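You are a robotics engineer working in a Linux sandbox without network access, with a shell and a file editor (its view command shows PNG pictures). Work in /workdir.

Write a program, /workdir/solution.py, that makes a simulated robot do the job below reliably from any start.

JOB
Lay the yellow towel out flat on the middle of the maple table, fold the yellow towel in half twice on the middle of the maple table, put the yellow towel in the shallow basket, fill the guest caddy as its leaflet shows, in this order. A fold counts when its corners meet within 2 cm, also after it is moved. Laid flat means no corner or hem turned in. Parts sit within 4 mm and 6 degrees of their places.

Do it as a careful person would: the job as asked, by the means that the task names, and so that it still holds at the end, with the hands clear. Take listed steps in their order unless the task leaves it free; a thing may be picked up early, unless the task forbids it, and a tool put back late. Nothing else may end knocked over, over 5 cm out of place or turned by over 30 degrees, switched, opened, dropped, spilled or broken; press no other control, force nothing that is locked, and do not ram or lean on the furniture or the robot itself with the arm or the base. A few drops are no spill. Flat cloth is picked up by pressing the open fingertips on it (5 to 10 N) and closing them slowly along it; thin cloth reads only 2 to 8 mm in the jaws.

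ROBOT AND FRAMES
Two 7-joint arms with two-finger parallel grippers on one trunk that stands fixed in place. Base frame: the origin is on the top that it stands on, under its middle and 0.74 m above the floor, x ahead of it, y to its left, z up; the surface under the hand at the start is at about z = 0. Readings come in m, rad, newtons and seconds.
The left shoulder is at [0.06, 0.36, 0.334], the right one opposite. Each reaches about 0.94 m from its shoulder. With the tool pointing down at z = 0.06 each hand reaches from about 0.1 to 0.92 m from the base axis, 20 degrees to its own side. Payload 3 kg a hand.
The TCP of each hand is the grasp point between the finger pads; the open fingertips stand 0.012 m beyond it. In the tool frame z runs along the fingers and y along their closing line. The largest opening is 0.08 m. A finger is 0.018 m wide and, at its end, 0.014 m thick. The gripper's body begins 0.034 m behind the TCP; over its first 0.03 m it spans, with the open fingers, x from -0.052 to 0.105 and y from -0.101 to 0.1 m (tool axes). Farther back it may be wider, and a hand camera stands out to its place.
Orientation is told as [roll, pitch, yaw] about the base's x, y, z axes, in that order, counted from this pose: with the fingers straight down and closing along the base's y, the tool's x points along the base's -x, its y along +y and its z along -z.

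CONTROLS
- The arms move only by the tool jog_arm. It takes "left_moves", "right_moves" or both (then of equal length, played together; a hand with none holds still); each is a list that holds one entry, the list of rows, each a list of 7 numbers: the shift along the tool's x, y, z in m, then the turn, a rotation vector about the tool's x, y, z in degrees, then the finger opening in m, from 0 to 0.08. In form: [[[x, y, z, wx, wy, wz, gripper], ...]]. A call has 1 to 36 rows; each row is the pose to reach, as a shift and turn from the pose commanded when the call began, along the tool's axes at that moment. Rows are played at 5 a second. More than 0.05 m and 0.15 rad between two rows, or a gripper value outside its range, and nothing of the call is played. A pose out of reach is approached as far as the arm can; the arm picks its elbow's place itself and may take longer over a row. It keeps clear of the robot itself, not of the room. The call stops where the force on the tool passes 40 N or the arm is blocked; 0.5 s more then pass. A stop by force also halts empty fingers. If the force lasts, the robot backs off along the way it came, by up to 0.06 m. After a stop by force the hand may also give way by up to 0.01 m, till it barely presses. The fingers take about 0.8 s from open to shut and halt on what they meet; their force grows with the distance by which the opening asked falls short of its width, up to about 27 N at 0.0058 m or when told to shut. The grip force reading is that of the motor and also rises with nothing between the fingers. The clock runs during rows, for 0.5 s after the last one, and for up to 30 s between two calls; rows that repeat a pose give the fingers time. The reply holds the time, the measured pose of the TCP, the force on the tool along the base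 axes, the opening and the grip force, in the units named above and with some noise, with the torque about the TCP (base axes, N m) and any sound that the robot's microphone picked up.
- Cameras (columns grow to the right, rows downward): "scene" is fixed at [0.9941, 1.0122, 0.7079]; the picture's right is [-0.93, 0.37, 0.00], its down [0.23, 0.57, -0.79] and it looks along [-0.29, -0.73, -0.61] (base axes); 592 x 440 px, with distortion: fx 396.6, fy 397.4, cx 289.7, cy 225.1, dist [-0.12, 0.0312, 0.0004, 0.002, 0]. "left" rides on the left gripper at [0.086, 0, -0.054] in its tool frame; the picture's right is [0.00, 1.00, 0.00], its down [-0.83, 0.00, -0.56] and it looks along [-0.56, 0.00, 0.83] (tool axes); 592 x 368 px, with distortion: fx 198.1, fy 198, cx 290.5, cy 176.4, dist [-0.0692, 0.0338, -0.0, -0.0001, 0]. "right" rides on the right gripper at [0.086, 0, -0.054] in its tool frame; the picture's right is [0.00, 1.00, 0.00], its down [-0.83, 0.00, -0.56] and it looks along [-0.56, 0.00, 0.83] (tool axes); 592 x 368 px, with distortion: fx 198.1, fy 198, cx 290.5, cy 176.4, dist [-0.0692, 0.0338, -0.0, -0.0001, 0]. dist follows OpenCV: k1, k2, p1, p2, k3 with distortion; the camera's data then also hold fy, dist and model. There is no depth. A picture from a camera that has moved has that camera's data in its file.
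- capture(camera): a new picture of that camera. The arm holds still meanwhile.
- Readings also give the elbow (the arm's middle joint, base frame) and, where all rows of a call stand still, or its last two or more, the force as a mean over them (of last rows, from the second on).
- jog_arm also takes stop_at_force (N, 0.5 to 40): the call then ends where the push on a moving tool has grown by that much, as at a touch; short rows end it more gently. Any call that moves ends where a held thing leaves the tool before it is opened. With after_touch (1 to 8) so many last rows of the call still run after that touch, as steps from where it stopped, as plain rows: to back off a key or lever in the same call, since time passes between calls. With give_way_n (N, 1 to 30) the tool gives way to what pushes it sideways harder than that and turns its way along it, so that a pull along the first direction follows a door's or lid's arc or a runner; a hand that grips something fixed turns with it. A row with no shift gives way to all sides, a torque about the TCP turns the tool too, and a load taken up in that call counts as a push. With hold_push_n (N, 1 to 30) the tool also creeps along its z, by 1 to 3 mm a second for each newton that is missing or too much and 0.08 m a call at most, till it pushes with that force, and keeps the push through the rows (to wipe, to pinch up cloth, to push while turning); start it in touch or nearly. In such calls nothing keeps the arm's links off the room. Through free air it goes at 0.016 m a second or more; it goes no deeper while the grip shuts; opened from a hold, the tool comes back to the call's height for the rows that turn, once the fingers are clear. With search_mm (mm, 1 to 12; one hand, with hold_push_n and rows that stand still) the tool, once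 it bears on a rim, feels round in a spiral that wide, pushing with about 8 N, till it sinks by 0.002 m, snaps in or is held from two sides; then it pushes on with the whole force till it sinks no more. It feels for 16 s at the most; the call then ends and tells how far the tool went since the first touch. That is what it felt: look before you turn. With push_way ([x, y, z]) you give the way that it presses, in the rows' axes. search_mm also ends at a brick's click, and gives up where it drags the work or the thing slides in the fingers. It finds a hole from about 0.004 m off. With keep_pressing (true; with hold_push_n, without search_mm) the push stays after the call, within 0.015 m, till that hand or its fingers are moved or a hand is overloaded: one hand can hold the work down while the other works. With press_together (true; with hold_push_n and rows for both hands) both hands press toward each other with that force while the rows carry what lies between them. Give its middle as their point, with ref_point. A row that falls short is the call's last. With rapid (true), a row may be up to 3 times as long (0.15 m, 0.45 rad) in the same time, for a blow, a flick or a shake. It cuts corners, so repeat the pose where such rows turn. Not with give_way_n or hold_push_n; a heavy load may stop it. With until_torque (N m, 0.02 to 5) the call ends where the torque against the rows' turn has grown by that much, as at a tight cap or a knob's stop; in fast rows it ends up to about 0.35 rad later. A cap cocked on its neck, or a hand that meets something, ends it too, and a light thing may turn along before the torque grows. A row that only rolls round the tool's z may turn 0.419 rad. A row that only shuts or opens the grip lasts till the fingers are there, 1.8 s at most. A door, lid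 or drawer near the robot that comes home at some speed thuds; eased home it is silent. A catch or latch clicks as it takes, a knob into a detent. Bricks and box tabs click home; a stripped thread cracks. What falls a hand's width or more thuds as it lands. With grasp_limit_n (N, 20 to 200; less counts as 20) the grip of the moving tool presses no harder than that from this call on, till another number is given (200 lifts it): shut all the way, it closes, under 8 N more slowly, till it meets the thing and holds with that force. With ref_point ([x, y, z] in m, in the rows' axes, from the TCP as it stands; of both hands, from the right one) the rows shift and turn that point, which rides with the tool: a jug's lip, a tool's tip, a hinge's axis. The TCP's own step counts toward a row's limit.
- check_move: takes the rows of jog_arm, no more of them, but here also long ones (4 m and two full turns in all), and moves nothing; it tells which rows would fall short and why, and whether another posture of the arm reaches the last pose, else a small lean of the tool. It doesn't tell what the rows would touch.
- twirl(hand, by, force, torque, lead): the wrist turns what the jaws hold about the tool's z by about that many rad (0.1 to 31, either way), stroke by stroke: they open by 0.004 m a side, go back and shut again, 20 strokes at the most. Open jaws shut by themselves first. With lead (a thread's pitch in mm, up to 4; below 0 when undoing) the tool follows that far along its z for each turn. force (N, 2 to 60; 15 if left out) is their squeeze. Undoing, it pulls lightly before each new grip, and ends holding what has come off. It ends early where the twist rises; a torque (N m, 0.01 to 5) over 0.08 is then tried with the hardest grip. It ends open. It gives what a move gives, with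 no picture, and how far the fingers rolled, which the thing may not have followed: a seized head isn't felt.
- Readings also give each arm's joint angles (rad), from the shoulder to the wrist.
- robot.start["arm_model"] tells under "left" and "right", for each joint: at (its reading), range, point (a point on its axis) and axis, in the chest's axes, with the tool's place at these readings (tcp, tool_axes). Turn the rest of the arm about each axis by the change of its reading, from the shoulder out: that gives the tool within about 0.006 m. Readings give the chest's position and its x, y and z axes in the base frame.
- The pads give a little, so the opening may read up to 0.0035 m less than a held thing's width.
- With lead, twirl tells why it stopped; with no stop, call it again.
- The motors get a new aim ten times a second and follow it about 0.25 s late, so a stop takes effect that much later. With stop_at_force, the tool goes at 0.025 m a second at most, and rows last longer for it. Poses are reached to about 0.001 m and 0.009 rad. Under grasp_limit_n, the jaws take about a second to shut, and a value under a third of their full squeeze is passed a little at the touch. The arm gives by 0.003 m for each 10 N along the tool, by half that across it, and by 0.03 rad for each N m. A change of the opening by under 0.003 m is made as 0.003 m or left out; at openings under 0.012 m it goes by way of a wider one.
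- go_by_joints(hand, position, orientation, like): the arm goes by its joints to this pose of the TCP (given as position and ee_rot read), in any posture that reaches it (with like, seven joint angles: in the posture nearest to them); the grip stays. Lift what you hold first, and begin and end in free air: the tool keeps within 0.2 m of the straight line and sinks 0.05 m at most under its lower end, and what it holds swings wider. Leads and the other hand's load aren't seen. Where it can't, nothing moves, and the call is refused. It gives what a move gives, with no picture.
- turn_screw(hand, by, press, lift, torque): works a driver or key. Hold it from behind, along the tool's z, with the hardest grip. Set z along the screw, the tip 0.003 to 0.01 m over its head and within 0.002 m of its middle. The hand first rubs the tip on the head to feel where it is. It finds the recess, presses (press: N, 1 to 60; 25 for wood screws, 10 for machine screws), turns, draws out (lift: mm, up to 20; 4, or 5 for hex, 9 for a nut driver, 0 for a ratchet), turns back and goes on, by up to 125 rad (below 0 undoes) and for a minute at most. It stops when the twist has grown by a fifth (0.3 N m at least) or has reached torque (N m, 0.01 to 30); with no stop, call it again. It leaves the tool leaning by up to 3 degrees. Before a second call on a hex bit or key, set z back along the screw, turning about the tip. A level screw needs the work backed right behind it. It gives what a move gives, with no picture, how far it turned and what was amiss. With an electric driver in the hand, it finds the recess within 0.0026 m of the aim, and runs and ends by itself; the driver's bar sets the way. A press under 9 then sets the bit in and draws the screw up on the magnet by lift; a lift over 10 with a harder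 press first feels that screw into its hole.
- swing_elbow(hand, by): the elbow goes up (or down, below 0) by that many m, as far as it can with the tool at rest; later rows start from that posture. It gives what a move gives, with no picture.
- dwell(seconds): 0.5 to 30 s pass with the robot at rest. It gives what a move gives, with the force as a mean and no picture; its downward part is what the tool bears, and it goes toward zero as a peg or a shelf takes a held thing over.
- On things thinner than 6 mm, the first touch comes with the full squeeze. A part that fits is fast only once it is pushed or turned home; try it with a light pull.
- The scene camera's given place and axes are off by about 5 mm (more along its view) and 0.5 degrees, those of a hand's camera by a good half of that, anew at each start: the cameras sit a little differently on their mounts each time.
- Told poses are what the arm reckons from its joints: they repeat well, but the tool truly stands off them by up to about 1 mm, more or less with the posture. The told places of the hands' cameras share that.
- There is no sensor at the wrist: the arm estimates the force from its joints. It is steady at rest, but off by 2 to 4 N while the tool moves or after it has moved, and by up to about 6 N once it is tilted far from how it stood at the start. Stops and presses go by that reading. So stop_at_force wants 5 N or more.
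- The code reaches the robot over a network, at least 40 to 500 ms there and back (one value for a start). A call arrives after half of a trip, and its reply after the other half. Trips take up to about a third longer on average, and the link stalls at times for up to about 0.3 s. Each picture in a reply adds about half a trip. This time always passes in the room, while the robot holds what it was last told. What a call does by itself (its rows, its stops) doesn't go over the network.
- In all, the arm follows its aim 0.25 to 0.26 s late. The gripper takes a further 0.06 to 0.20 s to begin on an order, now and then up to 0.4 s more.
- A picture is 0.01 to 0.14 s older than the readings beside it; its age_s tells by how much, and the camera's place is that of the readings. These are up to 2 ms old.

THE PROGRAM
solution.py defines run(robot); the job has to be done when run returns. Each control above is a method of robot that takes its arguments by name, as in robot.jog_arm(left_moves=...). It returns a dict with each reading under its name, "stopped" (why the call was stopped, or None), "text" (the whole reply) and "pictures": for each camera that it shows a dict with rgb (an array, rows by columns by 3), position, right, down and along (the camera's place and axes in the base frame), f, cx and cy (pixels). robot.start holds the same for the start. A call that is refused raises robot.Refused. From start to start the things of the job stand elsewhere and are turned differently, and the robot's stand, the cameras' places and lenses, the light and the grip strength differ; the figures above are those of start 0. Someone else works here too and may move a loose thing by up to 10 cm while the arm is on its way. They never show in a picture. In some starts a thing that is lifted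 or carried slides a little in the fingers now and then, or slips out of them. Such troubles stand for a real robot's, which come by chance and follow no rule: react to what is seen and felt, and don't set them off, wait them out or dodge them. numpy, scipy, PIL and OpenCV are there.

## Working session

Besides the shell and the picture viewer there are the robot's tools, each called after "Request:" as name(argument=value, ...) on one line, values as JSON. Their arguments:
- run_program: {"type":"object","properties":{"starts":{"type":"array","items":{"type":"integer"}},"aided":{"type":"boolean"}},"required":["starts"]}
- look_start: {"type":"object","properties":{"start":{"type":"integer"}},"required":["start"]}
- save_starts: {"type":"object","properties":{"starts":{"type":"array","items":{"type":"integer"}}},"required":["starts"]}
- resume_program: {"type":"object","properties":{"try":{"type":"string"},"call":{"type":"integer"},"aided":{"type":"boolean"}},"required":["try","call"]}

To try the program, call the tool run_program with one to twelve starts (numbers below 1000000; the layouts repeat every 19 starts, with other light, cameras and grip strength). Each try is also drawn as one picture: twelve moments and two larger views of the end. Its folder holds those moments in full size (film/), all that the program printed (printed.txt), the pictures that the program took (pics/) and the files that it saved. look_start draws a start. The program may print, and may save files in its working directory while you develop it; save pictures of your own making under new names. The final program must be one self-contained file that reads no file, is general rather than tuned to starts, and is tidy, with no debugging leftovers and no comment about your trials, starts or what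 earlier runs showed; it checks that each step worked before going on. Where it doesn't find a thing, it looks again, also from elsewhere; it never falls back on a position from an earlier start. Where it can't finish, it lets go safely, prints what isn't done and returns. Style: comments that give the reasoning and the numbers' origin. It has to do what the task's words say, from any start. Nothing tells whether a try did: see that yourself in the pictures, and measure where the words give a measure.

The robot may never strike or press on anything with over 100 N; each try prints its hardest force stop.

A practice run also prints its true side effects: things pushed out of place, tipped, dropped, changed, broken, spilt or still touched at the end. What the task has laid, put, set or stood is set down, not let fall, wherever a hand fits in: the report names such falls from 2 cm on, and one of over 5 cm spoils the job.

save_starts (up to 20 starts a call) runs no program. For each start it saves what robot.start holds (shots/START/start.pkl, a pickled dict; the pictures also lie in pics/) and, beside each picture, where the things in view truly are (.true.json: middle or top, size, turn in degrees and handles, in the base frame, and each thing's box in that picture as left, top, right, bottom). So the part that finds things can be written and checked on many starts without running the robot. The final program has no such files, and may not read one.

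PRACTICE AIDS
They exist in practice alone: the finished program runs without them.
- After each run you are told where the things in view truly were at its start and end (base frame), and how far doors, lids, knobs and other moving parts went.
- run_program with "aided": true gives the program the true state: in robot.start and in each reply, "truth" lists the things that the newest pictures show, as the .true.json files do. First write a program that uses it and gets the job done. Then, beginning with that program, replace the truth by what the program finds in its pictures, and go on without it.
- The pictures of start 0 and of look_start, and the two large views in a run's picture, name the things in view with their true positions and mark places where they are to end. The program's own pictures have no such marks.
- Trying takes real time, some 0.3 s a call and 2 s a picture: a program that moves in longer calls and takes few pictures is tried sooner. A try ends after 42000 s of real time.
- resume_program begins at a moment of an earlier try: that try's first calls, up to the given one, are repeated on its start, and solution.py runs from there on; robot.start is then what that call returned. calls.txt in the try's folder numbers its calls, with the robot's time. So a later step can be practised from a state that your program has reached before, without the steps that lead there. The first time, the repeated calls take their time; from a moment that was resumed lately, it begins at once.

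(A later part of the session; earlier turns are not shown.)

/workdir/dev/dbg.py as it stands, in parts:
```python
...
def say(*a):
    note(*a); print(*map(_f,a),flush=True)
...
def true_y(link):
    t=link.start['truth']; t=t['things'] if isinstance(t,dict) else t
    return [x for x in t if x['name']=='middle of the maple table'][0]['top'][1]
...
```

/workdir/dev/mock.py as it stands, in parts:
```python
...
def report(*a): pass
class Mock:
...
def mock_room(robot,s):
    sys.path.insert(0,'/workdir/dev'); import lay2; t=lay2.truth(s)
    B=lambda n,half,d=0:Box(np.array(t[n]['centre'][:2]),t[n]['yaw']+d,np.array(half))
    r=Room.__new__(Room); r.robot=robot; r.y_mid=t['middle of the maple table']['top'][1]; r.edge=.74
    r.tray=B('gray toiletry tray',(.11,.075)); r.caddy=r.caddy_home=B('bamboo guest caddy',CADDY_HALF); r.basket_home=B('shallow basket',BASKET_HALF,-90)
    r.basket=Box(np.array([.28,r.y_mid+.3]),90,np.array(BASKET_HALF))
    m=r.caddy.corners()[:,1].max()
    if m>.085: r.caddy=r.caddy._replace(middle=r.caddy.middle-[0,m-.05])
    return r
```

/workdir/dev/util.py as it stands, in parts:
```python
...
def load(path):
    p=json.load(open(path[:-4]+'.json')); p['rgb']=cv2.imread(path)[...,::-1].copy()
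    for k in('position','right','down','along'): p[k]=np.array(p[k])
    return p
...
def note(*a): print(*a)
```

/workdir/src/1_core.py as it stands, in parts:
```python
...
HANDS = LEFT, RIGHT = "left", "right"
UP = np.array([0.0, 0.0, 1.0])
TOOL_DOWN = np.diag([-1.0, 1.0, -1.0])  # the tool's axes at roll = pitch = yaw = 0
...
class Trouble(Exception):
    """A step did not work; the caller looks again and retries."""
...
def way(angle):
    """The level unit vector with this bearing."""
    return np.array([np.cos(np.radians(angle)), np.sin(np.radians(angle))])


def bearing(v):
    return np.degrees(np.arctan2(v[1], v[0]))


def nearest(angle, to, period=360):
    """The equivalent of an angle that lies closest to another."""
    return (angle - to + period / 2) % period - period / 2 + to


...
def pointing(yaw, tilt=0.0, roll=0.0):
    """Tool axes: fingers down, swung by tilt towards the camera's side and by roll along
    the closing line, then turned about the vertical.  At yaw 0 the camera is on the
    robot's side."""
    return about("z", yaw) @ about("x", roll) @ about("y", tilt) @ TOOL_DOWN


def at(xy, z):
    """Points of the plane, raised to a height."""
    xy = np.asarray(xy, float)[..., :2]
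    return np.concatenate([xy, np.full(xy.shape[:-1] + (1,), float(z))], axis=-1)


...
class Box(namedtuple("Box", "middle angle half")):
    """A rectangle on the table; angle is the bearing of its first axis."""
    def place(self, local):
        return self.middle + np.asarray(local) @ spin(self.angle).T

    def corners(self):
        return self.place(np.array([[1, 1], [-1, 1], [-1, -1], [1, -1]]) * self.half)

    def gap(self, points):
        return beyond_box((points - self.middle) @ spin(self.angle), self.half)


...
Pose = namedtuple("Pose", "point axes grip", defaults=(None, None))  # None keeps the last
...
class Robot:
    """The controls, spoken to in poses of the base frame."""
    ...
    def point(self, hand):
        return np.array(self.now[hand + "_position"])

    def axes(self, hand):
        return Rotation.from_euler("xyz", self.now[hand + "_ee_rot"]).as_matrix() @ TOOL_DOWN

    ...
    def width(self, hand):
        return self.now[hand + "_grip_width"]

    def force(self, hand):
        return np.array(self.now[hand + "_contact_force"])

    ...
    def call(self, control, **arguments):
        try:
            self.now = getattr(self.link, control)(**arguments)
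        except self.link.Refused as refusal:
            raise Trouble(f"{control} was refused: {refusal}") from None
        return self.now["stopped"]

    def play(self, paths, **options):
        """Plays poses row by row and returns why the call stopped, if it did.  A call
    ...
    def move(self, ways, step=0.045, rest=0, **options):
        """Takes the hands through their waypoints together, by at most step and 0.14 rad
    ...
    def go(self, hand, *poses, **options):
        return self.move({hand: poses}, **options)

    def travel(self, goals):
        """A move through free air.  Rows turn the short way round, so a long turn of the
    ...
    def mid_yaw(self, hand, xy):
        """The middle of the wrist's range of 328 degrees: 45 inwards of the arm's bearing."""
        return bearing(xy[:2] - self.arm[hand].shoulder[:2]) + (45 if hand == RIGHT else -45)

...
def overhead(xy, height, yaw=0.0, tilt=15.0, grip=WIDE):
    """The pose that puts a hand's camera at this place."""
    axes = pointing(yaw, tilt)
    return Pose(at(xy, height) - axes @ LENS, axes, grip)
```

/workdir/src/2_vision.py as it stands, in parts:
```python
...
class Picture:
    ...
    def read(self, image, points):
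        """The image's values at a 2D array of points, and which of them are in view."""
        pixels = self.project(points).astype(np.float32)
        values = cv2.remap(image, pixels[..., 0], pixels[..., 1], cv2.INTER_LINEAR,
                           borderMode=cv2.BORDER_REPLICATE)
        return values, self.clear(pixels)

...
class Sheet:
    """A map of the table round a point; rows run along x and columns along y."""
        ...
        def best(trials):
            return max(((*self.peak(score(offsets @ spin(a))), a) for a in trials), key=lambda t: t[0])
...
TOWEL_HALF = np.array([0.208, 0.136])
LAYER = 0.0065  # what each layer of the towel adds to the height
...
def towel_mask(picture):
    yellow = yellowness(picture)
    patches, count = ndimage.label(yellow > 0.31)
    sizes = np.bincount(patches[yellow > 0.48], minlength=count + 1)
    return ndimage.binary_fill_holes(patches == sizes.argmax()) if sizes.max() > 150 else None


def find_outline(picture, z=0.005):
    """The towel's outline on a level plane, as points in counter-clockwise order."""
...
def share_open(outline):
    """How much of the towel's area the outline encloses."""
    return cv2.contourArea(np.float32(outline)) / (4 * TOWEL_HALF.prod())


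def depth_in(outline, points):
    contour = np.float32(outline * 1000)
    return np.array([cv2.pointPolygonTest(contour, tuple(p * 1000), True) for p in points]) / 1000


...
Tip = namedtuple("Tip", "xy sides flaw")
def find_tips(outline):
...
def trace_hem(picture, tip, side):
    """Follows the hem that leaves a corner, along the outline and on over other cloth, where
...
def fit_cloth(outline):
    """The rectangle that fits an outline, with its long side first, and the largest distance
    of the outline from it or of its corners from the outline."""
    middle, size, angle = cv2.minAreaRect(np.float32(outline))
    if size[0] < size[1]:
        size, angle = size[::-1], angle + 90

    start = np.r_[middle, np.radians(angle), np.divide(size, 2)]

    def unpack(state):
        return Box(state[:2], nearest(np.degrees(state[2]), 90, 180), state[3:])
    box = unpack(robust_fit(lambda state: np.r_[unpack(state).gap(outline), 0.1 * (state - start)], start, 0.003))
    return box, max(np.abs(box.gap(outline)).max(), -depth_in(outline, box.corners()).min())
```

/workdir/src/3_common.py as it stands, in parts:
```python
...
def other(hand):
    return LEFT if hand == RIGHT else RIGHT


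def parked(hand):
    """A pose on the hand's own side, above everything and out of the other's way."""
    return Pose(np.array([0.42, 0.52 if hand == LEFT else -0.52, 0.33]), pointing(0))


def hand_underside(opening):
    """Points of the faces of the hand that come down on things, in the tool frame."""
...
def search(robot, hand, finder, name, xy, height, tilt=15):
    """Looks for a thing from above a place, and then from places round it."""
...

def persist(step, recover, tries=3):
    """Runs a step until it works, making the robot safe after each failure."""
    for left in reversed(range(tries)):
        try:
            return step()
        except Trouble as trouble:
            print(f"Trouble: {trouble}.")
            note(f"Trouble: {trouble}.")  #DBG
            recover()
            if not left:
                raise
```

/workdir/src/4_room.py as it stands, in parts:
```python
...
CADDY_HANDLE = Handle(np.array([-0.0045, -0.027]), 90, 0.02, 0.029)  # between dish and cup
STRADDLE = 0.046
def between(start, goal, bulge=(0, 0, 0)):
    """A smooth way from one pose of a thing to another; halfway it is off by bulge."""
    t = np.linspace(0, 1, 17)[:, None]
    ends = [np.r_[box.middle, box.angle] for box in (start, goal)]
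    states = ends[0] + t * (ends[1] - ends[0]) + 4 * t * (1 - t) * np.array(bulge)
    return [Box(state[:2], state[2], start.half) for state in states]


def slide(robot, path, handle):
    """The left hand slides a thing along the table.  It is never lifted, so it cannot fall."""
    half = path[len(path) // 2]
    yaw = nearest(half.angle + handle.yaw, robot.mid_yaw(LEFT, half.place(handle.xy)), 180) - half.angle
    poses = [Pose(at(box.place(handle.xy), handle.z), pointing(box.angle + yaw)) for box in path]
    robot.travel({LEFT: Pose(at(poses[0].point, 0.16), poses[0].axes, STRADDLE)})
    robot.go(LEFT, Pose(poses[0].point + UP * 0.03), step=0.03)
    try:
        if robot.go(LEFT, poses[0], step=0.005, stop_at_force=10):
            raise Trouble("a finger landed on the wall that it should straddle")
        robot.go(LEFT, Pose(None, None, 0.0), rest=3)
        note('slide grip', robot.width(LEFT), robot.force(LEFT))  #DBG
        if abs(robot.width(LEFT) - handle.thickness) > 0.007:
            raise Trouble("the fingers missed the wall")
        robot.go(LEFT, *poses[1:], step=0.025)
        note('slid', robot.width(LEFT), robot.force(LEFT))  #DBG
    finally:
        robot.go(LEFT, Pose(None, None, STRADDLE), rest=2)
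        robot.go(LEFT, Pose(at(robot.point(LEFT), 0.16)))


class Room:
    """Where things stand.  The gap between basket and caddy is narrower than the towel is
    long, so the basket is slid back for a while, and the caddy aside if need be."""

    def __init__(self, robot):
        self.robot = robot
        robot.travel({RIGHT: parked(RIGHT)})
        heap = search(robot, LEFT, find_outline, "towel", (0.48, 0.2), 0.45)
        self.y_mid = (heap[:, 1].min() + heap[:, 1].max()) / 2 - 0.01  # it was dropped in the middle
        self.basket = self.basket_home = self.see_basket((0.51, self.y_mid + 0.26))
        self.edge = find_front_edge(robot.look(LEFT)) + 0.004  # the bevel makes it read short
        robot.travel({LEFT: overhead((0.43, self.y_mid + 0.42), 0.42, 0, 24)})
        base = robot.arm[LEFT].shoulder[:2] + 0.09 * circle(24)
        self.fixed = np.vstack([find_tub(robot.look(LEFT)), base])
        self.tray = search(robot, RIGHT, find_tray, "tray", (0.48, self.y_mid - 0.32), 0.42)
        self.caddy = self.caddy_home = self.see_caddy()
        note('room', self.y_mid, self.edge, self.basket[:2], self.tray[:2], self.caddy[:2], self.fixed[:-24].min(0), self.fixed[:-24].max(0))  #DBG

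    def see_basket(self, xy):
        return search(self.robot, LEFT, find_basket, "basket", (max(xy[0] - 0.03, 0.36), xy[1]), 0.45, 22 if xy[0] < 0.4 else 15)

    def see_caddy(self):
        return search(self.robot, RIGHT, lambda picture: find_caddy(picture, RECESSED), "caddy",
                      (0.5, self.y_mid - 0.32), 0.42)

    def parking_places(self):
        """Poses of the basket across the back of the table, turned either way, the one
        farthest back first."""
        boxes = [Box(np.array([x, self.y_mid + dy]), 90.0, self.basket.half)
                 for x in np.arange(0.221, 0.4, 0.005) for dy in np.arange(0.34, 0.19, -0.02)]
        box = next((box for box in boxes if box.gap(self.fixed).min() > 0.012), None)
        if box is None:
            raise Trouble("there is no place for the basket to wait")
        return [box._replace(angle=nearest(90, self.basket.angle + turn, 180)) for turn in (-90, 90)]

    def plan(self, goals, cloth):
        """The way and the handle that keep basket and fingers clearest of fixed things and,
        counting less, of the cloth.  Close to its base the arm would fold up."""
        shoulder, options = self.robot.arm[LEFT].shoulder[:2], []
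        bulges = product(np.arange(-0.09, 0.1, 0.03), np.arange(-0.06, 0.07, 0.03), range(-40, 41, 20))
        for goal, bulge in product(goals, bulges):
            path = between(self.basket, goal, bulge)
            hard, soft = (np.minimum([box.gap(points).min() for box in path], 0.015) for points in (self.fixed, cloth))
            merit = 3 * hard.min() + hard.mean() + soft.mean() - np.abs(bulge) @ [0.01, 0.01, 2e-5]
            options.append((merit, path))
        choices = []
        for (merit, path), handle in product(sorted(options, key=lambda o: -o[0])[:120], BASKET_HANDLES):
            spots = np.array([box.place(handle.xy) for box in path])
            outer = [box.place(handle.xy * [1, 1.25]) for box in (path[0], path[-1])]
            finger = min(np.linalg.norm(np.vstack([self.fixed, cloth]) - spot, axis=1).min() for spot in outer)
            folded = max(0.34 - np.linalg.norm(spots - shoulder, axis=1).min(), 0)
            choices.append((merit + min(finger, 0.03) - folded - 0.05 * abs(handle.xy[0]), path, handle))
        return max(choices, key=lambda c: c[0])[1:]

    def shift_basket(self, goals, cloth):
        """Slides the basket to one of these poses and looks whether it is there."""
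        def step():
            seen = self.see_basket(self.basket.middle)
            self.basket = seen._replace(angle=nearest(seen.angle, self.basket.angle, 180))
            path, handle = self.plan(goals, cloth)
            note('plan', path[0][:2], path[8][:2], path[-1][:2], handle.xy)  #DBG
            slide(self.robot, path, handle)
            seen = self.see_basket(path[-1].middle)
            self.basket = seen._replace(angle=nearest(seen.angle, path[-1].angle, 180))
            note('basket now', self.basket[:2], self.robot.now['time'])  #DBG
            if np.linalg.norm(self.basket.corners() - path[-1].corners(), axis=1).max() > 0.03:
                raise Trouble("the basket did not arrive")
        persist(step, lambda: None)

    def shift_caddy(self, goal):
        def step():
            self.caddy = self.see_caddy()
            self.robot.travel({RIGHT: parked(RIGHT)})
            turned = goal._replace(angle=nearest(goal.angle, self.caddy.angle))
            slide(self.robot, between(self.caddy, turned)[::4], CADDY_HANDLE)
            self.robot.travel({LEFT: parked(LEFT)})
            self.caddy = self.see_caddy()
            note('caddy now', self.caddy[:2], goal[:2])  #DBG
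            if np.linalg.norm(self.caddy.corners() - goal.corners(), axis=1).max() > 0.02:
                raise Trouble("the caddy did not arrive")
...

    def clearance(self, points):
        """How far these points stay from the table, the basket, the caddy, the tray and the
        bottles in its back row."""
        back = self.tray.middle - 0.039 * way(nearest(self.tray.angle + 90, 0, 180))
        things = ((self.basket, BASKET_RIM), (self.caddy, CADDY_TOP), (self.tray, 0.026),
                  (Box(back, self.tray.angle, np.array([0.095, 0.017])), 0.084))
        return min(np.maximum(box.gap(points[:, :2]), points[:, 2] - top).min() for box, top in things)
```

View /workdir/runs/047_start214/film.png

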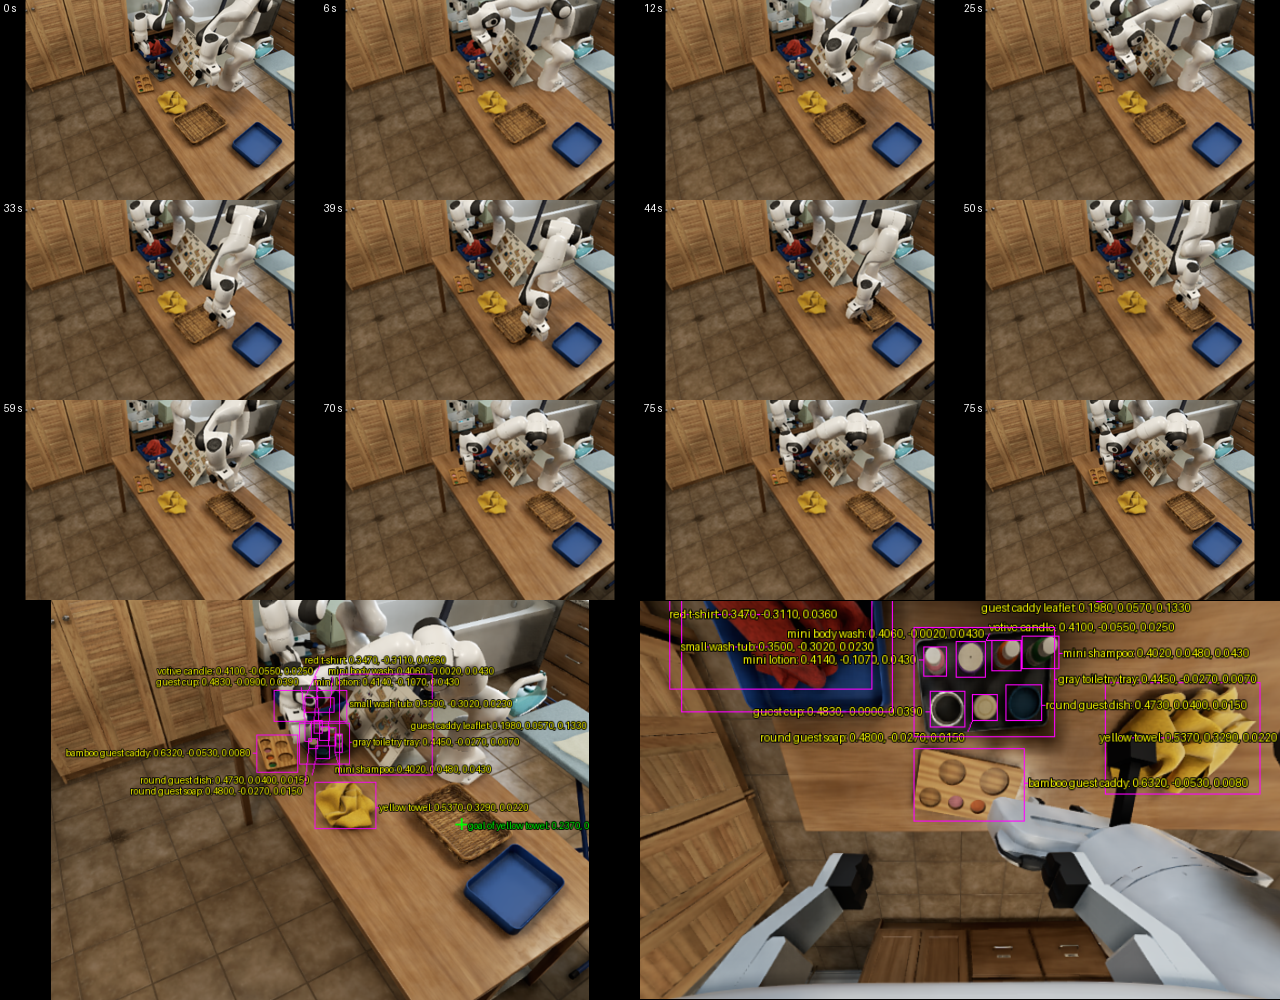

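```bash
cd /workdir; cp -r src dev/src_047; python3 - <<'E'
import re
p='src/4_room.py'; s=open(p).read()
a=s.index('def slide(robot'); b=s.index('class Room:')
s=s[:a]+'''def stands_at(box, goal):
    return np.linalg.norm(box.middle - goal.middle) < 0.02 and abs(nearest(box.angle - goal.angle, 0, 180)) < 7


'''+s[b:]
s=s.replace('''        self.robot = robot
        robot.travel({RIGHT: parked(RIGHT)})''','''        self.robot = robot
        self.homes = {}  # where things stood before the robot first moved them
        robot.travel({RIGHT: parked(RIGHT)})''')
s=s.replace('self.basket = self.basket_home = self.see_basket((0.51, self.y_mid + 0.26))','self.basket = self.see_basket((0.51, self.y_mid + 0.26))')
s=s.replace('self.caddy = self.caddy_home = self.see_caddy()','self.caddy = self.see_caddy()')
s=s.replace('''        return [box._replace(angle=nearest(90, self.basket.angle + turn, 180)) for turn in (-90, 90)]

    def plan(self, goals, cloth):
        """The way and the handle that keep basket and fingers clearest of fixed things and,
        counting less, of the cloth.  Close to its base the arm would fold up."""
        shoulder, options = self.robot.arm[LEFT].shoulder[:2], []
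''','''        return box

    def plan(self, goal, cloth):
        """The way and the handle that keep basket and fingers clearest of fixed things and,
        counting less, of the cloth.  Close to its base the arm would fold up."""
        shoulder, options = self.robot.arm[LEFT].shoulder[:2], []
        angles = {nearest(goal.angle, self.basket.angle + turn, 180) for turn in (-45, 45)}
''')
s=s.replace('''        for goal, bulge in product(goals, bulges):
            path = between(self.basket, goal, bulge)''','''        for angle, bulge in product(angles, bulges):
            path = between(self.basket, goal._replace(angle=angle), bulge)''')
s=s.replace('''    def parking_places(self):
        """Poses of the basket across the back of the table, turned either way, the one
        farthest back first."""''','''    def parking_place(self):
        """The basket's pose across the table, as far back as there is room."""''')
a=s.index('    def shift_basket('); b=s.index('    def clearance(')
s=s[:a]+'''    def slide(self, name, path, handle):
        """The left hand slides a thing along the table.  It is never lifted, so it cannot fall."""
        robot, half = self.robot, path[len(path) // 2]
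        yaw = nearest(half.angle + handle.yaw, robot.mid_yaw(LEFT, half.place(handle.xy)), 180) - half.angle
        poses = [Pose(at(box.place(handle.xy), handle.z), pointing(box.angle + yaw)) for box in path]
        robot.travel({RIGHT: parked(RIGHT)})
        robot.travel({LEFT: Pose(at(poses[0].point, 0.16), poses[0].axes, STRADDLE)})
        try:
            robot.go(LEFT, Pose(poses[0].point + UP * 0.03), step=0.03)
            if robot.go(LEFT, poses[0], step=0.005, stop_at_force=10):
                raise Trouble(f"a finger landed on the {name}")
            robot.go(LEFT, Pose(None, None, 0.0), rest=3)
            note('slide grip', robot.width(LEFT), robot.force(LEFT))  #DBG
            if abs(robot.width(LEFT) - handle.thickness) > 0.007:
                raise Trouble(f"the fingers missed the wall of the {name}")
            self.homes.setdefault(name, path[0])
            robot.go(LEFT, *poses[1:], step=0.025)
        except Trouble as trouble:
            tell(trouble)
        robot.go(LEFT, Pose(None, None, STRADDLE), rest=2)
        robot.go(LEFT, Pose(at(robot.point(LEFT), 0.16)))

    def shift_basket(self, goal, cloth):
        """Looks and slides until the basket stands at the goal."""
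        expected = self.basket
        for _ in range(5):
            self.basket = self.see_basket(expected.middle)
            note('basket now', self.basket[:2], goal[:2], self.robot.now['time'])  #DBG
            if stands_at(self.basket, goal):
                return
            path, handle = self.plan(goal, cloth)
            self.slide("basket", path, handle)
            expected = goal if "basket" in self.homes else self.basket
        raise Trouble("the basket cannot be slid to its place")

    def shift_caddy(self, choose_goal):
        """Likewise for the caddy, whose goal may depend on where it is found."""
        for _ in range(5):
            self.robot.travel({LEFT: parked(LEFT)})
            self.caddy = self.see_caddy()
            goal = choose_goal(self.caddy)
            note('caddy now', self.caddy[:2], goal[:2])  #DBG
            if stands_at(self.caddy, goal):
                return
            goal = goal._replace(angle=nearest(goal.angle, self.caddy.angle))
            self.slide("caddy", between(self.caddy, goal)[::4], CADDY_HANDLE)
        raise Trouble("the caddy cannot be slid to its place")

    def clear(self):
        """Makes room for the towel.  The right hand works no farther left than y = 0.16,
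        so the caddy has to end well short of that."""
        def out_of_the_way(caddy):
            reach = caddy.corners()[:, 1].max()
            return caddy._replace(middle=caddy.middle - [0, reach - 0.05]) if reach > 0.085 else caddy
        heap = search(self.robot, LEFT, find_outline, "towel", (0.52, self.y_mid), 0.4)
        self.shift_basket(self.parking_place(), heap[::5])
        if not stands_at(self.caddy, out_of_the_way(self.caddy)):
            self.shift_caddy(out_of_the_way)

    def return_basket(self, cloth):
        if "basket" in self.homes:
            self.shift_basket(self.homes["basket"], cloth)

    def return_caddy(self):
        if "caddy" in self.homes:
            self.shift_caddy(lambda _: self.homes["caddy"])

'''+s[b:]
open(p,'w').write(s)

p='src/3_common.py'; s=open(p).read()
s=s.replace('''            print(f"Trouble: {trouble}.")
            note(f"Trouble: {trouble}.")  #DBG
''','''            tell(trouble)
''').replace('''def persist(''','''def tell(trouble):
    print(f"Trouble: {trouble}.")
    note(f"Trouble: {trouble}.")  #DBG


def persist(''')
open(p,'w').write(s)
E
cat > src/5_towel.py <<'E'

# ------------------------------------------------------------------------------ the towel

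# A pinch: the jaws' opening, the TCP's height with the fingertips on the cloth, the push.
Pinch = namedtuple("Pinch", "opening z push")
CORNER, ONE_LAYER, TWO_LAYERS = Pinch(0.046, 0.018, 8), Pinch(0.05, 0.018, 8), Pinch(0.056, 0.023, 9)
SCOOP = Pinch(0.07, 0.028, 9)
PULL = {LEFT: -90, RIGHT: 90}  # the bearing of the cloth from each hand when both hold it


def pinch_spot(outline, tip, closing, deeper):
    """The place nearest to a tip at which both fingertips stand wholly on the cloth, or
    evenly astride it where it is too narrow for that."""
    spots = Sheet(tip, (0.07, 0.07), 0.003).xy.reshape(-1, 2)
    spots = spots[np.linalg.norm(spots - tip, axis=1) < 0.048 + 1.4 * deeper]
    pad = way(closing) * (CORNER.opening / 2 + 0.007)
    lack = sum(np.maximum(need + deeper - depth_in(outline, spots + shift), 0) ** 2
               for shift, need in ((-pad, 0.01), (0, 0.016), (pad, 0.01)))
    return spots[np.argmin(np.linalg.norm(spots - tip, axis=1) + lack / 0.002)]


def back_to_back(middle, z, span, angle=90, roll=0):
    """Poses of both hands, the left at this bearing from the right.  They lean apart so that
    their bodies have room; roll swings the fingers towards the table's front edge."""
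    half = way(angle) * span / 2
    return {LEFT: Pose(at(middle + half, z), pointing(angle - 180, -10, roll)),
            RIGHT: Pose(at(middle - half, z), pointing(angle, -10, -roll))}


class Towel:
    """Spreads, folds and stows the towel."""

    def __init__(self, robot, room):
        self.robot, self.room = robot, room
        self.misses = 0  # empty pinches in a row; each makes the next one a little different
        tray, caddy = (box.corners()[:, 1].max() for box in (room.tray, room.caddy))
        # Lying flat it keeps 2 cm from the front edge, and as far from tray and caddy as the
        # right arm's reach to its middle allows.
        self.middle = np.array([room.edge - 0.157, min(max(tray + 0.26, caddy + 0.245), 0.32)])
        self.y_wide = max(self.middle[1], caddy + 0.265)  # for its diagonal
        # The right hand's y in the folds; the basket's own place stays free.
        basket = room.homes.get("basket", room.basket).corners()[:, 1].min()
        self.y_fold = max(min(max(tray + 0.12, caddy + 0.06), 0.155, basket - 0.22), caddy + 0.04)
        note('towel plan', self.middle, self.y_wide, self.y_fold)  #DBG

    # ---- hands

    def together(self, steps, **options):
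        return self.robot.move({hand: [step[hand] for step in steps] for hand in steps[0]}, **options)

    def holds(self, hand):
        return self.robot.grip[hand] == 0 and self.robot.width(hand) > 0.002

    def aside(self):
        """The right hand's place while the left one works."""
        return Pose(np.array([0.52, self.middle[1] - 0.45, 0.3]), pointing(30), CORNER.opening)

    def pinch(self, poses, kind):
        """Presses the open fingertips on the cloth and closes them along it."""
        robot = self.robot
        for hand, pose in poses.items():
            robot.travel({hand: Pose(pose.point + UP * 0.1, pose.axes, kind.opening)})
        self.together([{hand: Pose(pose.point + UP * 0.02) for hand, pose in poses.items()}], step=0.03)
        self.together([poses], step=0.005, stop_at_force=12)
        opening, wait = kind.opening, 4
        for _ in range(4):  # cloth that slips under the fingers stops the call; they close on
            grips = [opening] * wait + list(np.linspace(opening, 0, 2 + int(opening / 0.007))[1:])
            if not robot.play({h: [Pose(robot.point(h), robot.axes(h), grip) for grip in grips] for h in poses},
                              hold_push_n=kind.push):
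                break
            opening, wait = max(map(robot.width, poses)), 0
        note(' pinched', 'm%d' % self.misses, *[np.r_[robot.point(h) * 1000, robot.width(h) * 1000, robot.yaw(h)] for h in poses])  #DBG
        if not all(map(self.holds, poses)):
            self.misses += 1
            self.let_go(poses)
            raise Trouble("a pinch came up empty")
        self.misses = 0

    def lift(self, hands, by):
        self.together([{hand: Pose(self.robot.point(hand) + UP * by) for hand in hands}], step=0.03)

    def let_go(self, hands):
        self.together([{hand: Pose(None, None, CORNER.opening) for hand in hands}], rest=1)
        self.lift(hands, 0.09)

    def set_down(self):
        """After a mishap: what the hands still hold is brought down over the free space."""
        robot = self.robot
        for hand in HANDS:
            if robot.point(hand)[2] < 0.05 or robot.grip[hand] == 0 and not self.holds(hand):
                self.let_go([hand])
        full = [hand for hand in HANDS if self.holds(hand)]
        if len(full) == 1:
            idle = other(full[0])
            robot.go(idle, Pose(at(robot.point(idle), max(robot.point(idle)[2], 0.2))))
            robot.travel({idle: parked(idle)})
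        if full:
            shift = self.middle - np.mean([robot.point(hand)[:2] for hand in full], axis=0)
            self.together([{h: robot.reach(h, at(robot.point(h)[:2] + shift + [x, 0], z), robot.yaw(h)) for h in full}
                           for x, z in ((0.05, 0.3), (-0.03, 0.06))], step=0.03)
            self.let_go(full)

    def look(self, xy=None, z=0.005, yaw=0):
        """A picture of the work space, or of a place, and the towel's outline in it."""
        def finder(picture):
            outline = find_outline(picture, z)
            return None if outline is None else (picture, outline)
        robot, xy = self.robot, self.middle if xy is None else xy
        robot.travel({RIGHT: self.aside(), LEFT: overhead(xy - 0.03 * way(yaw), 0.38, yaw, 15, None)})
        seen = finder(robot.look(LEFT)) or search(robot, LEFT, finder, "towel", xy - [0.1, 0], 0.5)
        report(robot, 'look', seen[1])  #DBG
        return seen

    def measure(self, xy, z, yaw=0):
        """The towel's rectangle and its flaw.  In views from opposite sides the errors of
        the camera's mounting and of the assumed height cancel."""
        boxes, flaws = zip(*(fit_cloth(self.look(xy, z, yaw - turn)[1]) for turn in (0, 180)))
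        return Box(*(np.mean(values, axis=0) for values in zip(*boxes))), np.mean(flaws)

    # ---- spreading

    def corner_grip(self, hand, outline, tip, inward, skew, both):
        """A pose for pinching a tip, with the closing line about skew off the inward way,
        and the hand's yaw once it pulls against the other.  The fingers may lean about their
        closing line only, or one of them would miss the cloth."""
        robot, options = self.robot, []
        for closing in bearing(inward) + skew + np.array([0, 30, -30, 60, -60, 90]):
            xy = pinch_spot(outline, tip, closing, 0.004 * (self.misses % 4))
            centre, later = robot.mid_yaw(hand, xy), robot.mid_yaw(hand, self.middle - 0.18 * way(PULL[hand]))
            for side, tilt in product((-90, 90), (0, -10, 10, -20, 20)):
                yaw = nearest(closing + side, centre)
                held = nearest(yaw + PULL[hand] - bearing(inward), later)
                pose = Pose(at(xy, CORNER.z), pointing(yaw, tilt))
                body = pose.point + hand_underside(CORNER.opening) @ pose.axes.T
                if (max(abs(yaw - centre), abs(held - later)) < 148 and (abs(held - yaw) < 150 or not both)
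                        and robot.arm[hand].stretch(*pose[:2]) < 0.695 and self.room.clearance(body) > 0.004):
                    options.append((abs(tilt) + 0.08 * abs(held + 0.1 * PULL[hand]), pose, held))
            if options:
                return min(options, key=lambda option: option[0])[1:]
        return None

    def pinch_tip(self, hand, outline, tips):
        """Takes the first of these tips that it can and returns the hand's yaw for pulling.
        Closing across the tip, both fingers meet cloth of the same thickness."""
        grips = (self.corner_grip(hand, outline, tip.xy, sum(tip.sides), 90 + 60 * self.misses, hand == RIGHT)
                 for tip in tips)
        pose, yaw = next(filter(None, grips), (None, None))
        if pose is None:
            raise Trouble("no tip of the towel is within reach")
        self.pinch({hand: pose}, CORNER)
        self.lift([hand], 0.13)
        return yaw

    def hang(self, yaw):
        """Lets the towel hang from the left hand and returns how long it hangs, seen from
        the side by the right hand."""
        robot, top = self.robot, at(self.middle - [0.03, 0.2], 0.57)
        robot.travel({LEFT: robot.reach(LEFT, top, yaw), RIGHT: overhead(top[:2] - [0, 0.33], 0.3, 90, -35, None)})
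        robot.call("dwell", seconds=0.5)
        picture = robot.look(RIGHT)
        mask = towel_mask(picture)
        if mask is None or not self.holds(LEFT):
            raise Trouble("the towel does not hang from the hand")
        rays = picture.rays(np.argwhere(mask)[:, ::-1])
        heights = picture.eye[2] + rays[:, 2] * (top[1] - picture.eye[1]) / np.maximum(rays[:, 1], 0.1)
        return float(np.clip(top[2] - np.percentile(heights, 0.1), 0.28, 0.52))

    def trail(self, length, yaw):
        """Draws the hanging towel to the left, so that its lowest tip trails on the table."""
        robot, (x, y) = self.robot, self.middle
        path = (x - 0.03, y - 0.2, length + 0.035), (x - 0.02, y + 0.08, length - 0.1), (x - 0.02, y + 0.2, max(length - 0.22, 0.08))
        robot.move({LEFT: [robot.reach(LEFT, point, yaw) for point in path], RIGHT: [Pose(None), self.aside(), Pose(None)]},
                   step=0.04)

    def trailing_tips(self, outline):
        end = outline[np.argmin(outline[:, 1])]
        tips = sorted(find_tips(outline), key=lambda tip: tip.xy[1] + 0.006 * tip.flaw)
        return [tip for tip in tips if tip.xy[1] < end[1] + 0.03] + [Tip(end, [way(45), way(135)], 9)]

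    def catch_trailing_tip(self):
        robot = self.robot
        robot.travel({RIGHT: robot.reach(RIGHT, at(self.middle - [0.01, 0.13], 0.23), 30)})
        outline = find_outline(robot.look(RIGHT))
        if outline is None:
            raise Trouble("the trailing towel is not to be seen")
        report(robot, 'trailed', outline)  #DBG
        return self.pinch_tip(RIGHT, outline, self.trailing_tips(outline)[:1])

    def abreast(self, yaws, y, span, path):
        """Poses of two hands that hold the towel by an edge along y, for each (x, z)."""
        return [{hand: self.robot.reach(hand, (x, y - way(PULL[hand])[1] * span / 2, z), yaws[hand])
                 for hand in HANDS} for x, z in path]

    def stretch(self, yaws, y, slack, most):
        """Holds the towel up and draws the hands apart until it is taut; returns the span."""
        self.together(self.abreast(yaws, y, slack, [(0.5, 0.32)]))
        self.together(self.abreast(yaws, y, most, [(0.5, 0.32)]), step=0.01, stop_at_force=5)
        span = np.linalg.norm(self.robot.point(LEFT) - self.robot.point(RIGHT))
        note(' taut', slack, span, most, *map(self.robot.width, HANDS))  #DBG
        if not all(map(self.holds, HANDS)):
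            raise Trouble("the towel slid out of the fingers")
        return span

    def lay_diagonal(self, outline):
        """Whatever point the towel hangs by, a corner is lowest; hanging by a corner, the
        opposite one is.  Stretched between these two and laid down, it shows the other two
        corners as two flaps."""
        robot, x = self.robot, self.room.edge
        tips = sorted(find_tips(outline), key=lambda tip: tip.flaw)
        tips = tips[self.misses // 3:] + tips + self.trailing_tips(outline)
        for _ in range(5):
            yaw = self.pinch_tip(LEFT, outline, tips)
            length = self.hang(yaw)
            note(' hangs', length)  #DBG
            self.trail(length, yaw)
            if length > 0.425:  # the diagonal is 0.497, less what the pinch takes
                break
            robot.go(LEFT, robot.reach(LEFT, at(self.middle + [-0.02, 0.18], 0.07), yaw))
            self.let_go([LEFT])
            _, outline = self.look()
            tips = self.trailing_tips(outline)
        else:
            raise Trouble("no corner of the towel was caught")
        yaws = {LEFT: yaw, RIGHT: persist(self.catch_trailing_tip, lambda: None, 4)}
        span = self.stretch(yaws, self.y_wide, length - 0.11, length) - 0.025
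        self.together(self.abreast(yaws, self.y_wide, span, [(x - 0.3, 0.26), (x - 0.2, 0.18), (x - 0.09, 0.08), (x - 0.05, 0.03)]),
                      step=0.035)
        self.let_go(HANDS)

    def long_hem(self, picture, outline):
        """Grips for the two ends of a long hem that nothing lies on, or None.  The fingers
        close along the hem, for a pleat across the pull holds best."""
        hems = []
        for tip, side in product(find_tips(outline), (0, 1)):
            if tip.flaw < 1.3:
                points, clear = trace_hem(picture, tip, side)
                length = np.linalg.norm(points[-1] - points[0])
                if length > 0.3 and clear > 0.85:
                    ends = min(t.flaw + 40 * np.linalg.norm(t.xy - points[-1]) for t in find_tips(outline))
                    hems.append((tip.flaw + min(ends, 3) + 20 * abs(length - 0.405) - 10 * clear + 2 * points[:, 0].mean(), points))
        for cost, points in sorted(hems, key=lambda hem: hem[0]):
            right, left = points[[0, -1]] if points[0, 1] < points[-1, 1] else points[[-1, 0]]
            grips = {LEFT: self.corner_grip(LEFT, outline, left, right - left, 0, True),
                     RIGHT: self.corner_grip(RIGHT, outline, right, left - right, 0, True)}
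            note(' hem', cost, right, left, bool(grips[LEFT]), bool(grips[RIGHT]))  #DBG
            if all(grips.values()):
                return grips
        return None

    def lay_by_hem(self, grips, nearly_flat):
        """Lifts the towel by a long hem, so that it falls open, and lays it down.  The hem
        that was not held comes out straight, so a first lay leaves that one on the near side
        for the last lay, which draws the towel in over the table's edge."""
        x, y = self.room.edge, self.middle[1]
        self.pinch({hand: grip[0] for hand, grip in grips.items()}, CORNER)
        span = np.linalg.norm(self.robot.point(LEFT) - self.robot.point(RIGHT))
        self.lift(HANDS, 0.1)
        yaws = {hand: grip[1] for hand, grip in grips.items()}
        span = self.stretch(yaws, y, min(span - 0.04, 0.3), 0.39) - 0.012
        if nearly_flat:
            self.together(self.abreast(yaws, y, span, [(x + 0.015, 0.31)]), rest=2)
            near = self.middle[0] - TOWEL_HALF[1] + 0.015
            path = [(x + 0.005, 0.22), (near + 0.04, 0.045), (near, 0.022)]
        else:
            path = [(x - 0.32, 0.3), (x - 0.29, 0.26), (x - 0.06, 0.04), (x - 0.03, 0.025)]
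        self.together(self.abreast(yaws, y, span, path), step=0.03)
        self.let_go(HANDS)

    def lies_flat(self, outline):
        box, flaw = fit_cloth(outline)
        return (share_open(outline) > 0.93 and flaw < 0.018 and (box.half > TOWEL_HALF - [0.011, 0.006]).all()
                and abs(box.angle - 90) < 10 and np.linalg.norm(box.middle - self.middle) < 0.035)

    def spread(self):
        """Looks and acts until the towel lies flat in its place."""
        before = 0.0  # how open it lay before the last lay by a hem
        for _ in range(24):
            try:
                picture, outline = self.look()
                if self.lies_flat(outline):
                    return
                share = share_open(outline)
                grips = self.misses < 4 and (share > 0.8 or share > before + 0.08) and self.long_hem(picture, outline)
                if grips:
                    self.lay_by_hem(grips, share > 0.72)
                else:
                    self.lay_diagonal(outline)
                before = share if grips else 0.0
            except Trouble as trouble:
                tell(trouble)
                self.set_down()
        raise Trouble("the towel would not lie flat")

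    # ---- folding

    def check(self, box, flaw, half):
        """Halves that miss each other by 2 cm make the fold 1 cm too wide or crooked."""
        note('check', (box.half - half) * 2000, flaw * 1000, box.middle, box.angle)  #DBG
        if flaw > 0.016 or not (np.abs(box.half - half) < 0.007).all():
            raise Trouble("the towel's corners do not meet")

    def fold(self, box, layers):
        """Lifts the towel by its middle line, so that the halves hang evenly side by side.
        Turned, and drawn in over the table's edge, they stay straight and together.  Returns
        the folded towel's rectangle; the new crease is its near side."""
        robot, edge = self.robot, self.room.edge + 0.008
        kind = ONE_LAYER if layers == 1 else TWO_LAYERS
        length, span = box.half[0], 2 * box.half[1] - 0.04

        def strain(angle):
            poses = back_to_back(box.middle, kind.z, span, angle)
            return max(robot.arm[hand].stretch(*pose[:2]) for hand, pose in poses.items())
        angle = min(box.angle - 90, box.angle + 90, key=strain)
        self.pinch(back_to_back(box.middle, kind.z, span, angle), kind)
        high, y, near = length + 0.028, self.y_fold + span / 2, min(0.53, edge - length - 0.036)
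        self.together([back_to_back(box.middle, high, span, angle)], step=0.03)
        self.together([back_to_back(box.middle + t * ([0.6, y] - box.middle), high, span, angle + t * (90 - angle))
                       for t in np.arange(1, 7) / 6] + [back_to_back([edge, y], high, span, 90, 25)], rest=3)
        report(robot, 'hang')  #DBG
        self.together([back_to_back([x, y], z, span, 90, roll) for x, z, roll in (
            (edge, high - 0.09, 25), (edge - 0.045, 0.04, 20), (edge - 0.1, 0.032, 15), (near, 0.024 + 0.004 * layers, 10))],
            step=0.025)
        self.let_go(HANDS)
        half = np.array([box.half[1], length / 2])
        folded, flaw = self.measure(np.array([near + half[1], y]), 2 * layers * LAYER - 0.003)
        self.check(folded, flaw, half)
        return folded

    # ---- stowing

    def stow(self, box):
        """The left hand takes the folded towel by the middle of its last crease, the outer
        finger a little lower so that it gets all layers.  The loose ends brush over the
        basket's rim, so they trail when they reach its floor."""
        robot, room = self.robot, self.room
        outwards, into = box.angle + 90, nearest(room.basket.angle, 90, 180)
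        across = nearest(room.basket.angle + 90, 90, 180)
        spot = box.middle + way(outwards) * (box.half[1] - 0.026)

        def overreach(side):
            return max(abs(angle - 180 + 90 * side - robot.mid_yaw(LEFT, xy))
                       for angle, xy in ((outwards, spot), (across, room.basket.middle)))
        side = min(1, -1, key=overreach)
        take, put = (pointing(angle - 180 + 90 * side, 0, -8 * side) for angle in (outwards, across))
        self.pinch({LEFT: Pose(at(spot, SCOOP.z), take)}, SCOOP)
        robot.go(LEFT, Pose(at(spot, 0.06)), Pose(at(spot - 0.05 * way(outwards), 0.16)), step=0.025)
        report(robot, 'hang')  #DBG

        def over(u, z, grip=None):
            return Pose(at(room.basket.middle + u * way(across), z), put, grip)
        robot.go(LEFT, over(-0.19, 0.16), over(-0.13, 0.15), over(-0.07, 0.14), step=0.03)
        robot.go(LEFT, over(-0.02, 0.115), over(-0.003, 0.08), over(0.015, 0.05), over(0.03, 0.036), step=0.015)
        report(robot, 'in')  #DBG
        robot.go(LEFT, over(0.04, 0.04, 0.055), over(0.04, 0.12))
        stowed, flaw = self.measure(room.basket.middle, 0.008 + 4 * LAYER - 0.003, 25)
        self.check(stowed, flaw, box.half)
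        if self.room.see_basket(room.basket.middle).gap(stowed.corners()).max() > -0.008:
            raise Trouble("the towel does not lie within the basket")
E
sed -i 's/outwards, into = box.angle + 90, nearest(room.basket.angle, 90, 180)/outwards = box.angle + 90/' src/5_towel.py
cat > dev/m_fold.py <<'E'
def load_room(robot):
    r=Room.__new__(Room); r.robot=robot
    d=ROOMS[min(ROOMS,key=lambda k:abs(k-true_y(robot.link)))]
    for k,v in d.items(): setattr(r,k,Box(np.array(v[0]),v[1],np.array(v[2])) if isinstance(v,tuple) else np.array(v) if isinstance(v,list) else v)
    r.homes={'basket':r.basket_home}
    return r
def run(link):
    robot=Robot(link)
    try:
        room=load_room(robot); towel=Towel(robot,room)
        towel.check=lambda box,flaw,half: note('check',(box.half-half)*2000,flaw*1000,box.middle,box.angle)
        box,_=towel.measure(towel.middle,LAYER-0.003)
        box=towel.fold(towel.fold(box,1),2)
        room.return_basket(between(box,box)[0].corners())
        towel.stow(box)
    except Trouble as e: say('TROUBLE',e)
    say('t',robot.now['time'],_time.time()-_T0)
E
python3 - <<'E'
import pickle,numpy as np
R={}
for s in (205,198):
    d=pickle.load(open(f'/workdir/runs/047_start{s}/room.pkl','rb'))
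    o={k:((v[0].tolist(),float(v[1]),list(map(float,v[2]))) if isinstance(v,tuple) else v.round(3).tolist() if isinstance(v,np.ndarray) else float(v)) for k,v in d.items()}
    R[round(o['y_mid'],2)]=o
open('/workdir/dev/m_fold.py','a').write('ROOMS='+repr(R)+'\n')
E
python3 build.py dev/m_fold.py; sed -n 1,40p dev/util.py
```

```text
1514 lines
import json,cv2,numpy as np,glob,os,pickle
exec(open('/workdir/dev/vis0.py').read())
def load(path):
    p=json.load(open(path[:-4]+'.json')); p['rgb']=cv2.imread(path)[...,::-1].copy()
    for k in('position','right','down','along'): p[k]=np.array(p[k])
    return p
def truth(s):
    seen={}
    for c in ['scene','left','right']:
        for t in json.load(open(f'/workdir/shots/{s}/pics/000_{c}.true.json'))['things']: seen[t['name']]=t
    return seen
def grid(ims,cols):
    h=max(i.shape[0] for i in ims); w=max(i.shape[1] for i in ims)
    ims=[cv2.copyMakeBorder(i,0,h-i.shape[0],0,w-i.shape[1],0) for i in ims]
    while len(ims)%cols: ims.append(ims[0]*0)
    return np.vstack([np.hstack(ims[i:i+cols]) for i in range(0,len(ims),cols)])
def run_pics(d,cam=None):
    return [load(f) for f in sorted(glob.glob(f'/workdir/runs/{d}/pics/*.png')) if not os.path.basename(f).startswith('000') and (cam is None or cam in f)]
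def seen(d): return json.load(open(f'/workdir/runs/{d}/seen.json'))
DATA=[os.path.basename(os.path.dirname(f)) for f in sorted(glob.glob('/workdir/runs/03[89]*/seen.json'))]
def rect_view(p,c,yaw,z,w,h,res):
    U,V=np.meshgrid(np.arange(-w,w,res),np.arange(h,-h,-res)); a=np.radians(yaw)
    uv=project(p,np.stack([c[0]+U*np.cos(a)-V*np.sin(a),c[1]+U*np.sin(a)+V*np.cos(a),U*0+z],-1)).astype(np.float32)
    return cv2.remap(p['rgb'][...,::-1].copy(),uv[...,0],uv[...,1],cv2.INTER_CUBIC)
def note(*a): print(*a)
```

```bash
cd /workdir; sed -i 's/r.caddy=r.caddy_home=B(/r.caddy=B(/; s/r.basket_home=B(.shallow basket.,BASKET_HALF,-90)/r.homes={"basket":B("shallow basket",BASKET_HALF,-90)}/' dev/mock.py; cat > dev/t14.py <<'E'
exec(open('/workdir/dev/mock.py').read())
def note(*a): pass
for s in range(19):
    m=Mock([]); robot=m.R=Robot(m); room=mock_room(robot,s); T=Towel(robot,room); print('layout',s,T.middle.round(3),round(T.y_fold,3))
    low=[1]; oj=m.jog_arm
    def jog(**k):
        r=oj(**k)
        for h in HANDS:
            R=Rotation.from_euler('xyz',r[h+'_ee_rot']).as_matrix()@TOOL_DOWN
            low.append(room.clearance(np.array(r[h+'_position'])+hand_underside(.046)@R.T) if room.basket is not room.homes['basket'] else 1)
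        return r
    m.jog_arm=jog
    def measure(xy,z,yaw=0):
        for turn in (0,180): robot.travel({RIGHT:T.aside(),LEFT:overhead(xy-0.03*way(yaw-turn),.38,yaw-turn,15,None)})
        return Box(xy,90.,TOWEL_HALF if z<.005 else np.array([.136,.104]) if z<.015 else np.array([.104,.068])),0
    T.measure=measure; T.check=lambda *a:0
    try:
        b=T.measure(T.middle,0)[0]; b=T.fold(T.fold(b,1),2)
        room.basket=room.homes['basket']; room.see_basket=lambda xy:Box(xy,90,np.array([1,1]))
        print('  gap towel-basket %.3f'%room.basket.gap(b.corners()).min(),'caddy %.3f'%room.caddy.gap(b.corners()).min(),'clear %.3f'%min(low)); T.stow(b)
    except Trouble as e: print(e)
E
python3 dev/t14.py 2>&1 | uniq | cut -c1-150 | awk '/^layout/{n=0} {n++; if(n<6) print}'
```

```text
layout 0 [0.583 0.243] 0.058
  gap towel-basket 0.112 caddy 0.045 clear 0.011
layout 1 [0.583 0.295] 0.144
  gap towel-basket 0.053 caddy 0.082 clear 0.025
no posture left [0.556 0.228 0.033] [-8.  0. 90.]
no posture left [0.556 0.228 0.028] [-8.  0. 90.]
layout 2 [0.583 0.298] 0.155
  gap towel-basket 0.159 caddy 0.166 clear 0.014
no posture left [0.497 0.615 0.092] [   8.    0. -162.]
no posture left [0.495 0.62  0.08 ] [   8.    0. -162.]
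no posture left [0.493 0.626 0.07 ] [   8.    0. -162.]
layout 3 [0.583 0.221] 0.064
  gap towel-basket 0.167 caddy 0.070 clear 0.006
no posture left [0.532 0.554 0.06 ] [   8.    0. -167.]
no posture left [0.531 0.56  0.05 ] [   8.    0. -167.]
no posture left [0.529 0.567 0.043] [   8.    0. -167.]
layout 4 [0.583 0.255] 0.097
  gap towel-basket 0.146 caddy 0.069 clear 0.022
the left hand cannot reach [0.56 0.18 0.13]
layout 5 [0.583 0.32 ] 0.155
  gap towel-basket 0.122 caddy 0.098 clear 0.026
layout 6 [0.583 0.1  ] -0.04
  gap towel-basket 0.113 caddy 0.158 clear 0.009
layout 7 [0.583 0.274] 0.089
  gap towel-basket 0.049 caddy 0.044 clear -0.000
no posture left [0.478 0.437 0.08 ] [   8.    0. -175.]
no posture left [0.478 0.443 0.07 ] [   8.    0. -175.]
no posture left [0.477 0.449 0.06 ] [   8.    0. -175.]
layout 8 [0.583 0.19 ] 0.049
  gap towel-basket 0.060 caddy 0.124 clear 0.020
no posture left [0.494 0.442 0.036] [   8.    0. -170.]
no posture left [0.492 0.451 0.04 ] [   8.    0. -170.]
layout 9 [0.583 0.32 ] 0.155
  gap towel-basket 0.103 caddy 0.085 clear 0.026
layout 10 [0.583 0.296] 0.155
  gap towel-basket 0.107 caddy 0.088 clear 0.014
layout 11 [0.583 0.289] 0.149
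  gap towel-basket 0.184 caddy 0.155 clear 0.020
no posture left [0.556 0.233 0.028] [-8.  0. 90.]
layout 12 [0.583 0.194] 0.054
  gap towel-basket 0.148 caddy 0.135 clear 0.015
no posture left [0.525 0.499 0.092] [   8.    0. -175.]
no posture left [0.524 0.505 0.08 ] [   8.    0. -175.]
no posture left [0.524 0.511 0.07 ] [   8.    0. -175.]
layout 13 [0.583 0.213] 0.06
  gap towel-basket 0.040 caddy 0.073 clear 0.009
no posture left [0.546 0.416 0.07 ] [  8.   0. 177.]
no posture left [0.546 0.422 0.06 ] [  8.   0. 177.]
no posture left [0.547 0.428 0.05 ] [  8.   0. 177.]
layout 14 [0.583 0.311] 0.143
  gap towel-basket 0.115 caddy 0.057 clear 0.026
no posture left [0.556 0.227 0.038] [-8.  0. 90.]
no posture left [0.556 0.227 0.033] [-8.  0. 90.]
no posture left [0.556 0.227 0.028] [-8.  0. 90.]
layout 15 [ 0.583 -0.091] -0.233
stretch left [ 0.622 -0.091  0.306] 0.703
the left hand cannot reach [ 0.65 -0.12  0.31]
layout 16 [0.583 0.3  ] 0.155
  gap towel-basket 0.065 caddy 0.195 clear 0.014
layout 17 [0.583 0.199] 0.031
  gap towel-basket 0.053 caddy 0.075 clear 0.026
the left hand cannot reach [0.56 0.11 0.13]
layout 18 [0.583 0.2  ] 0.06
  gap towel-basket 0.129 caddy 0.121 clear 0.009
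the left hand cannot reach [0.56 0.14 0.13]
```

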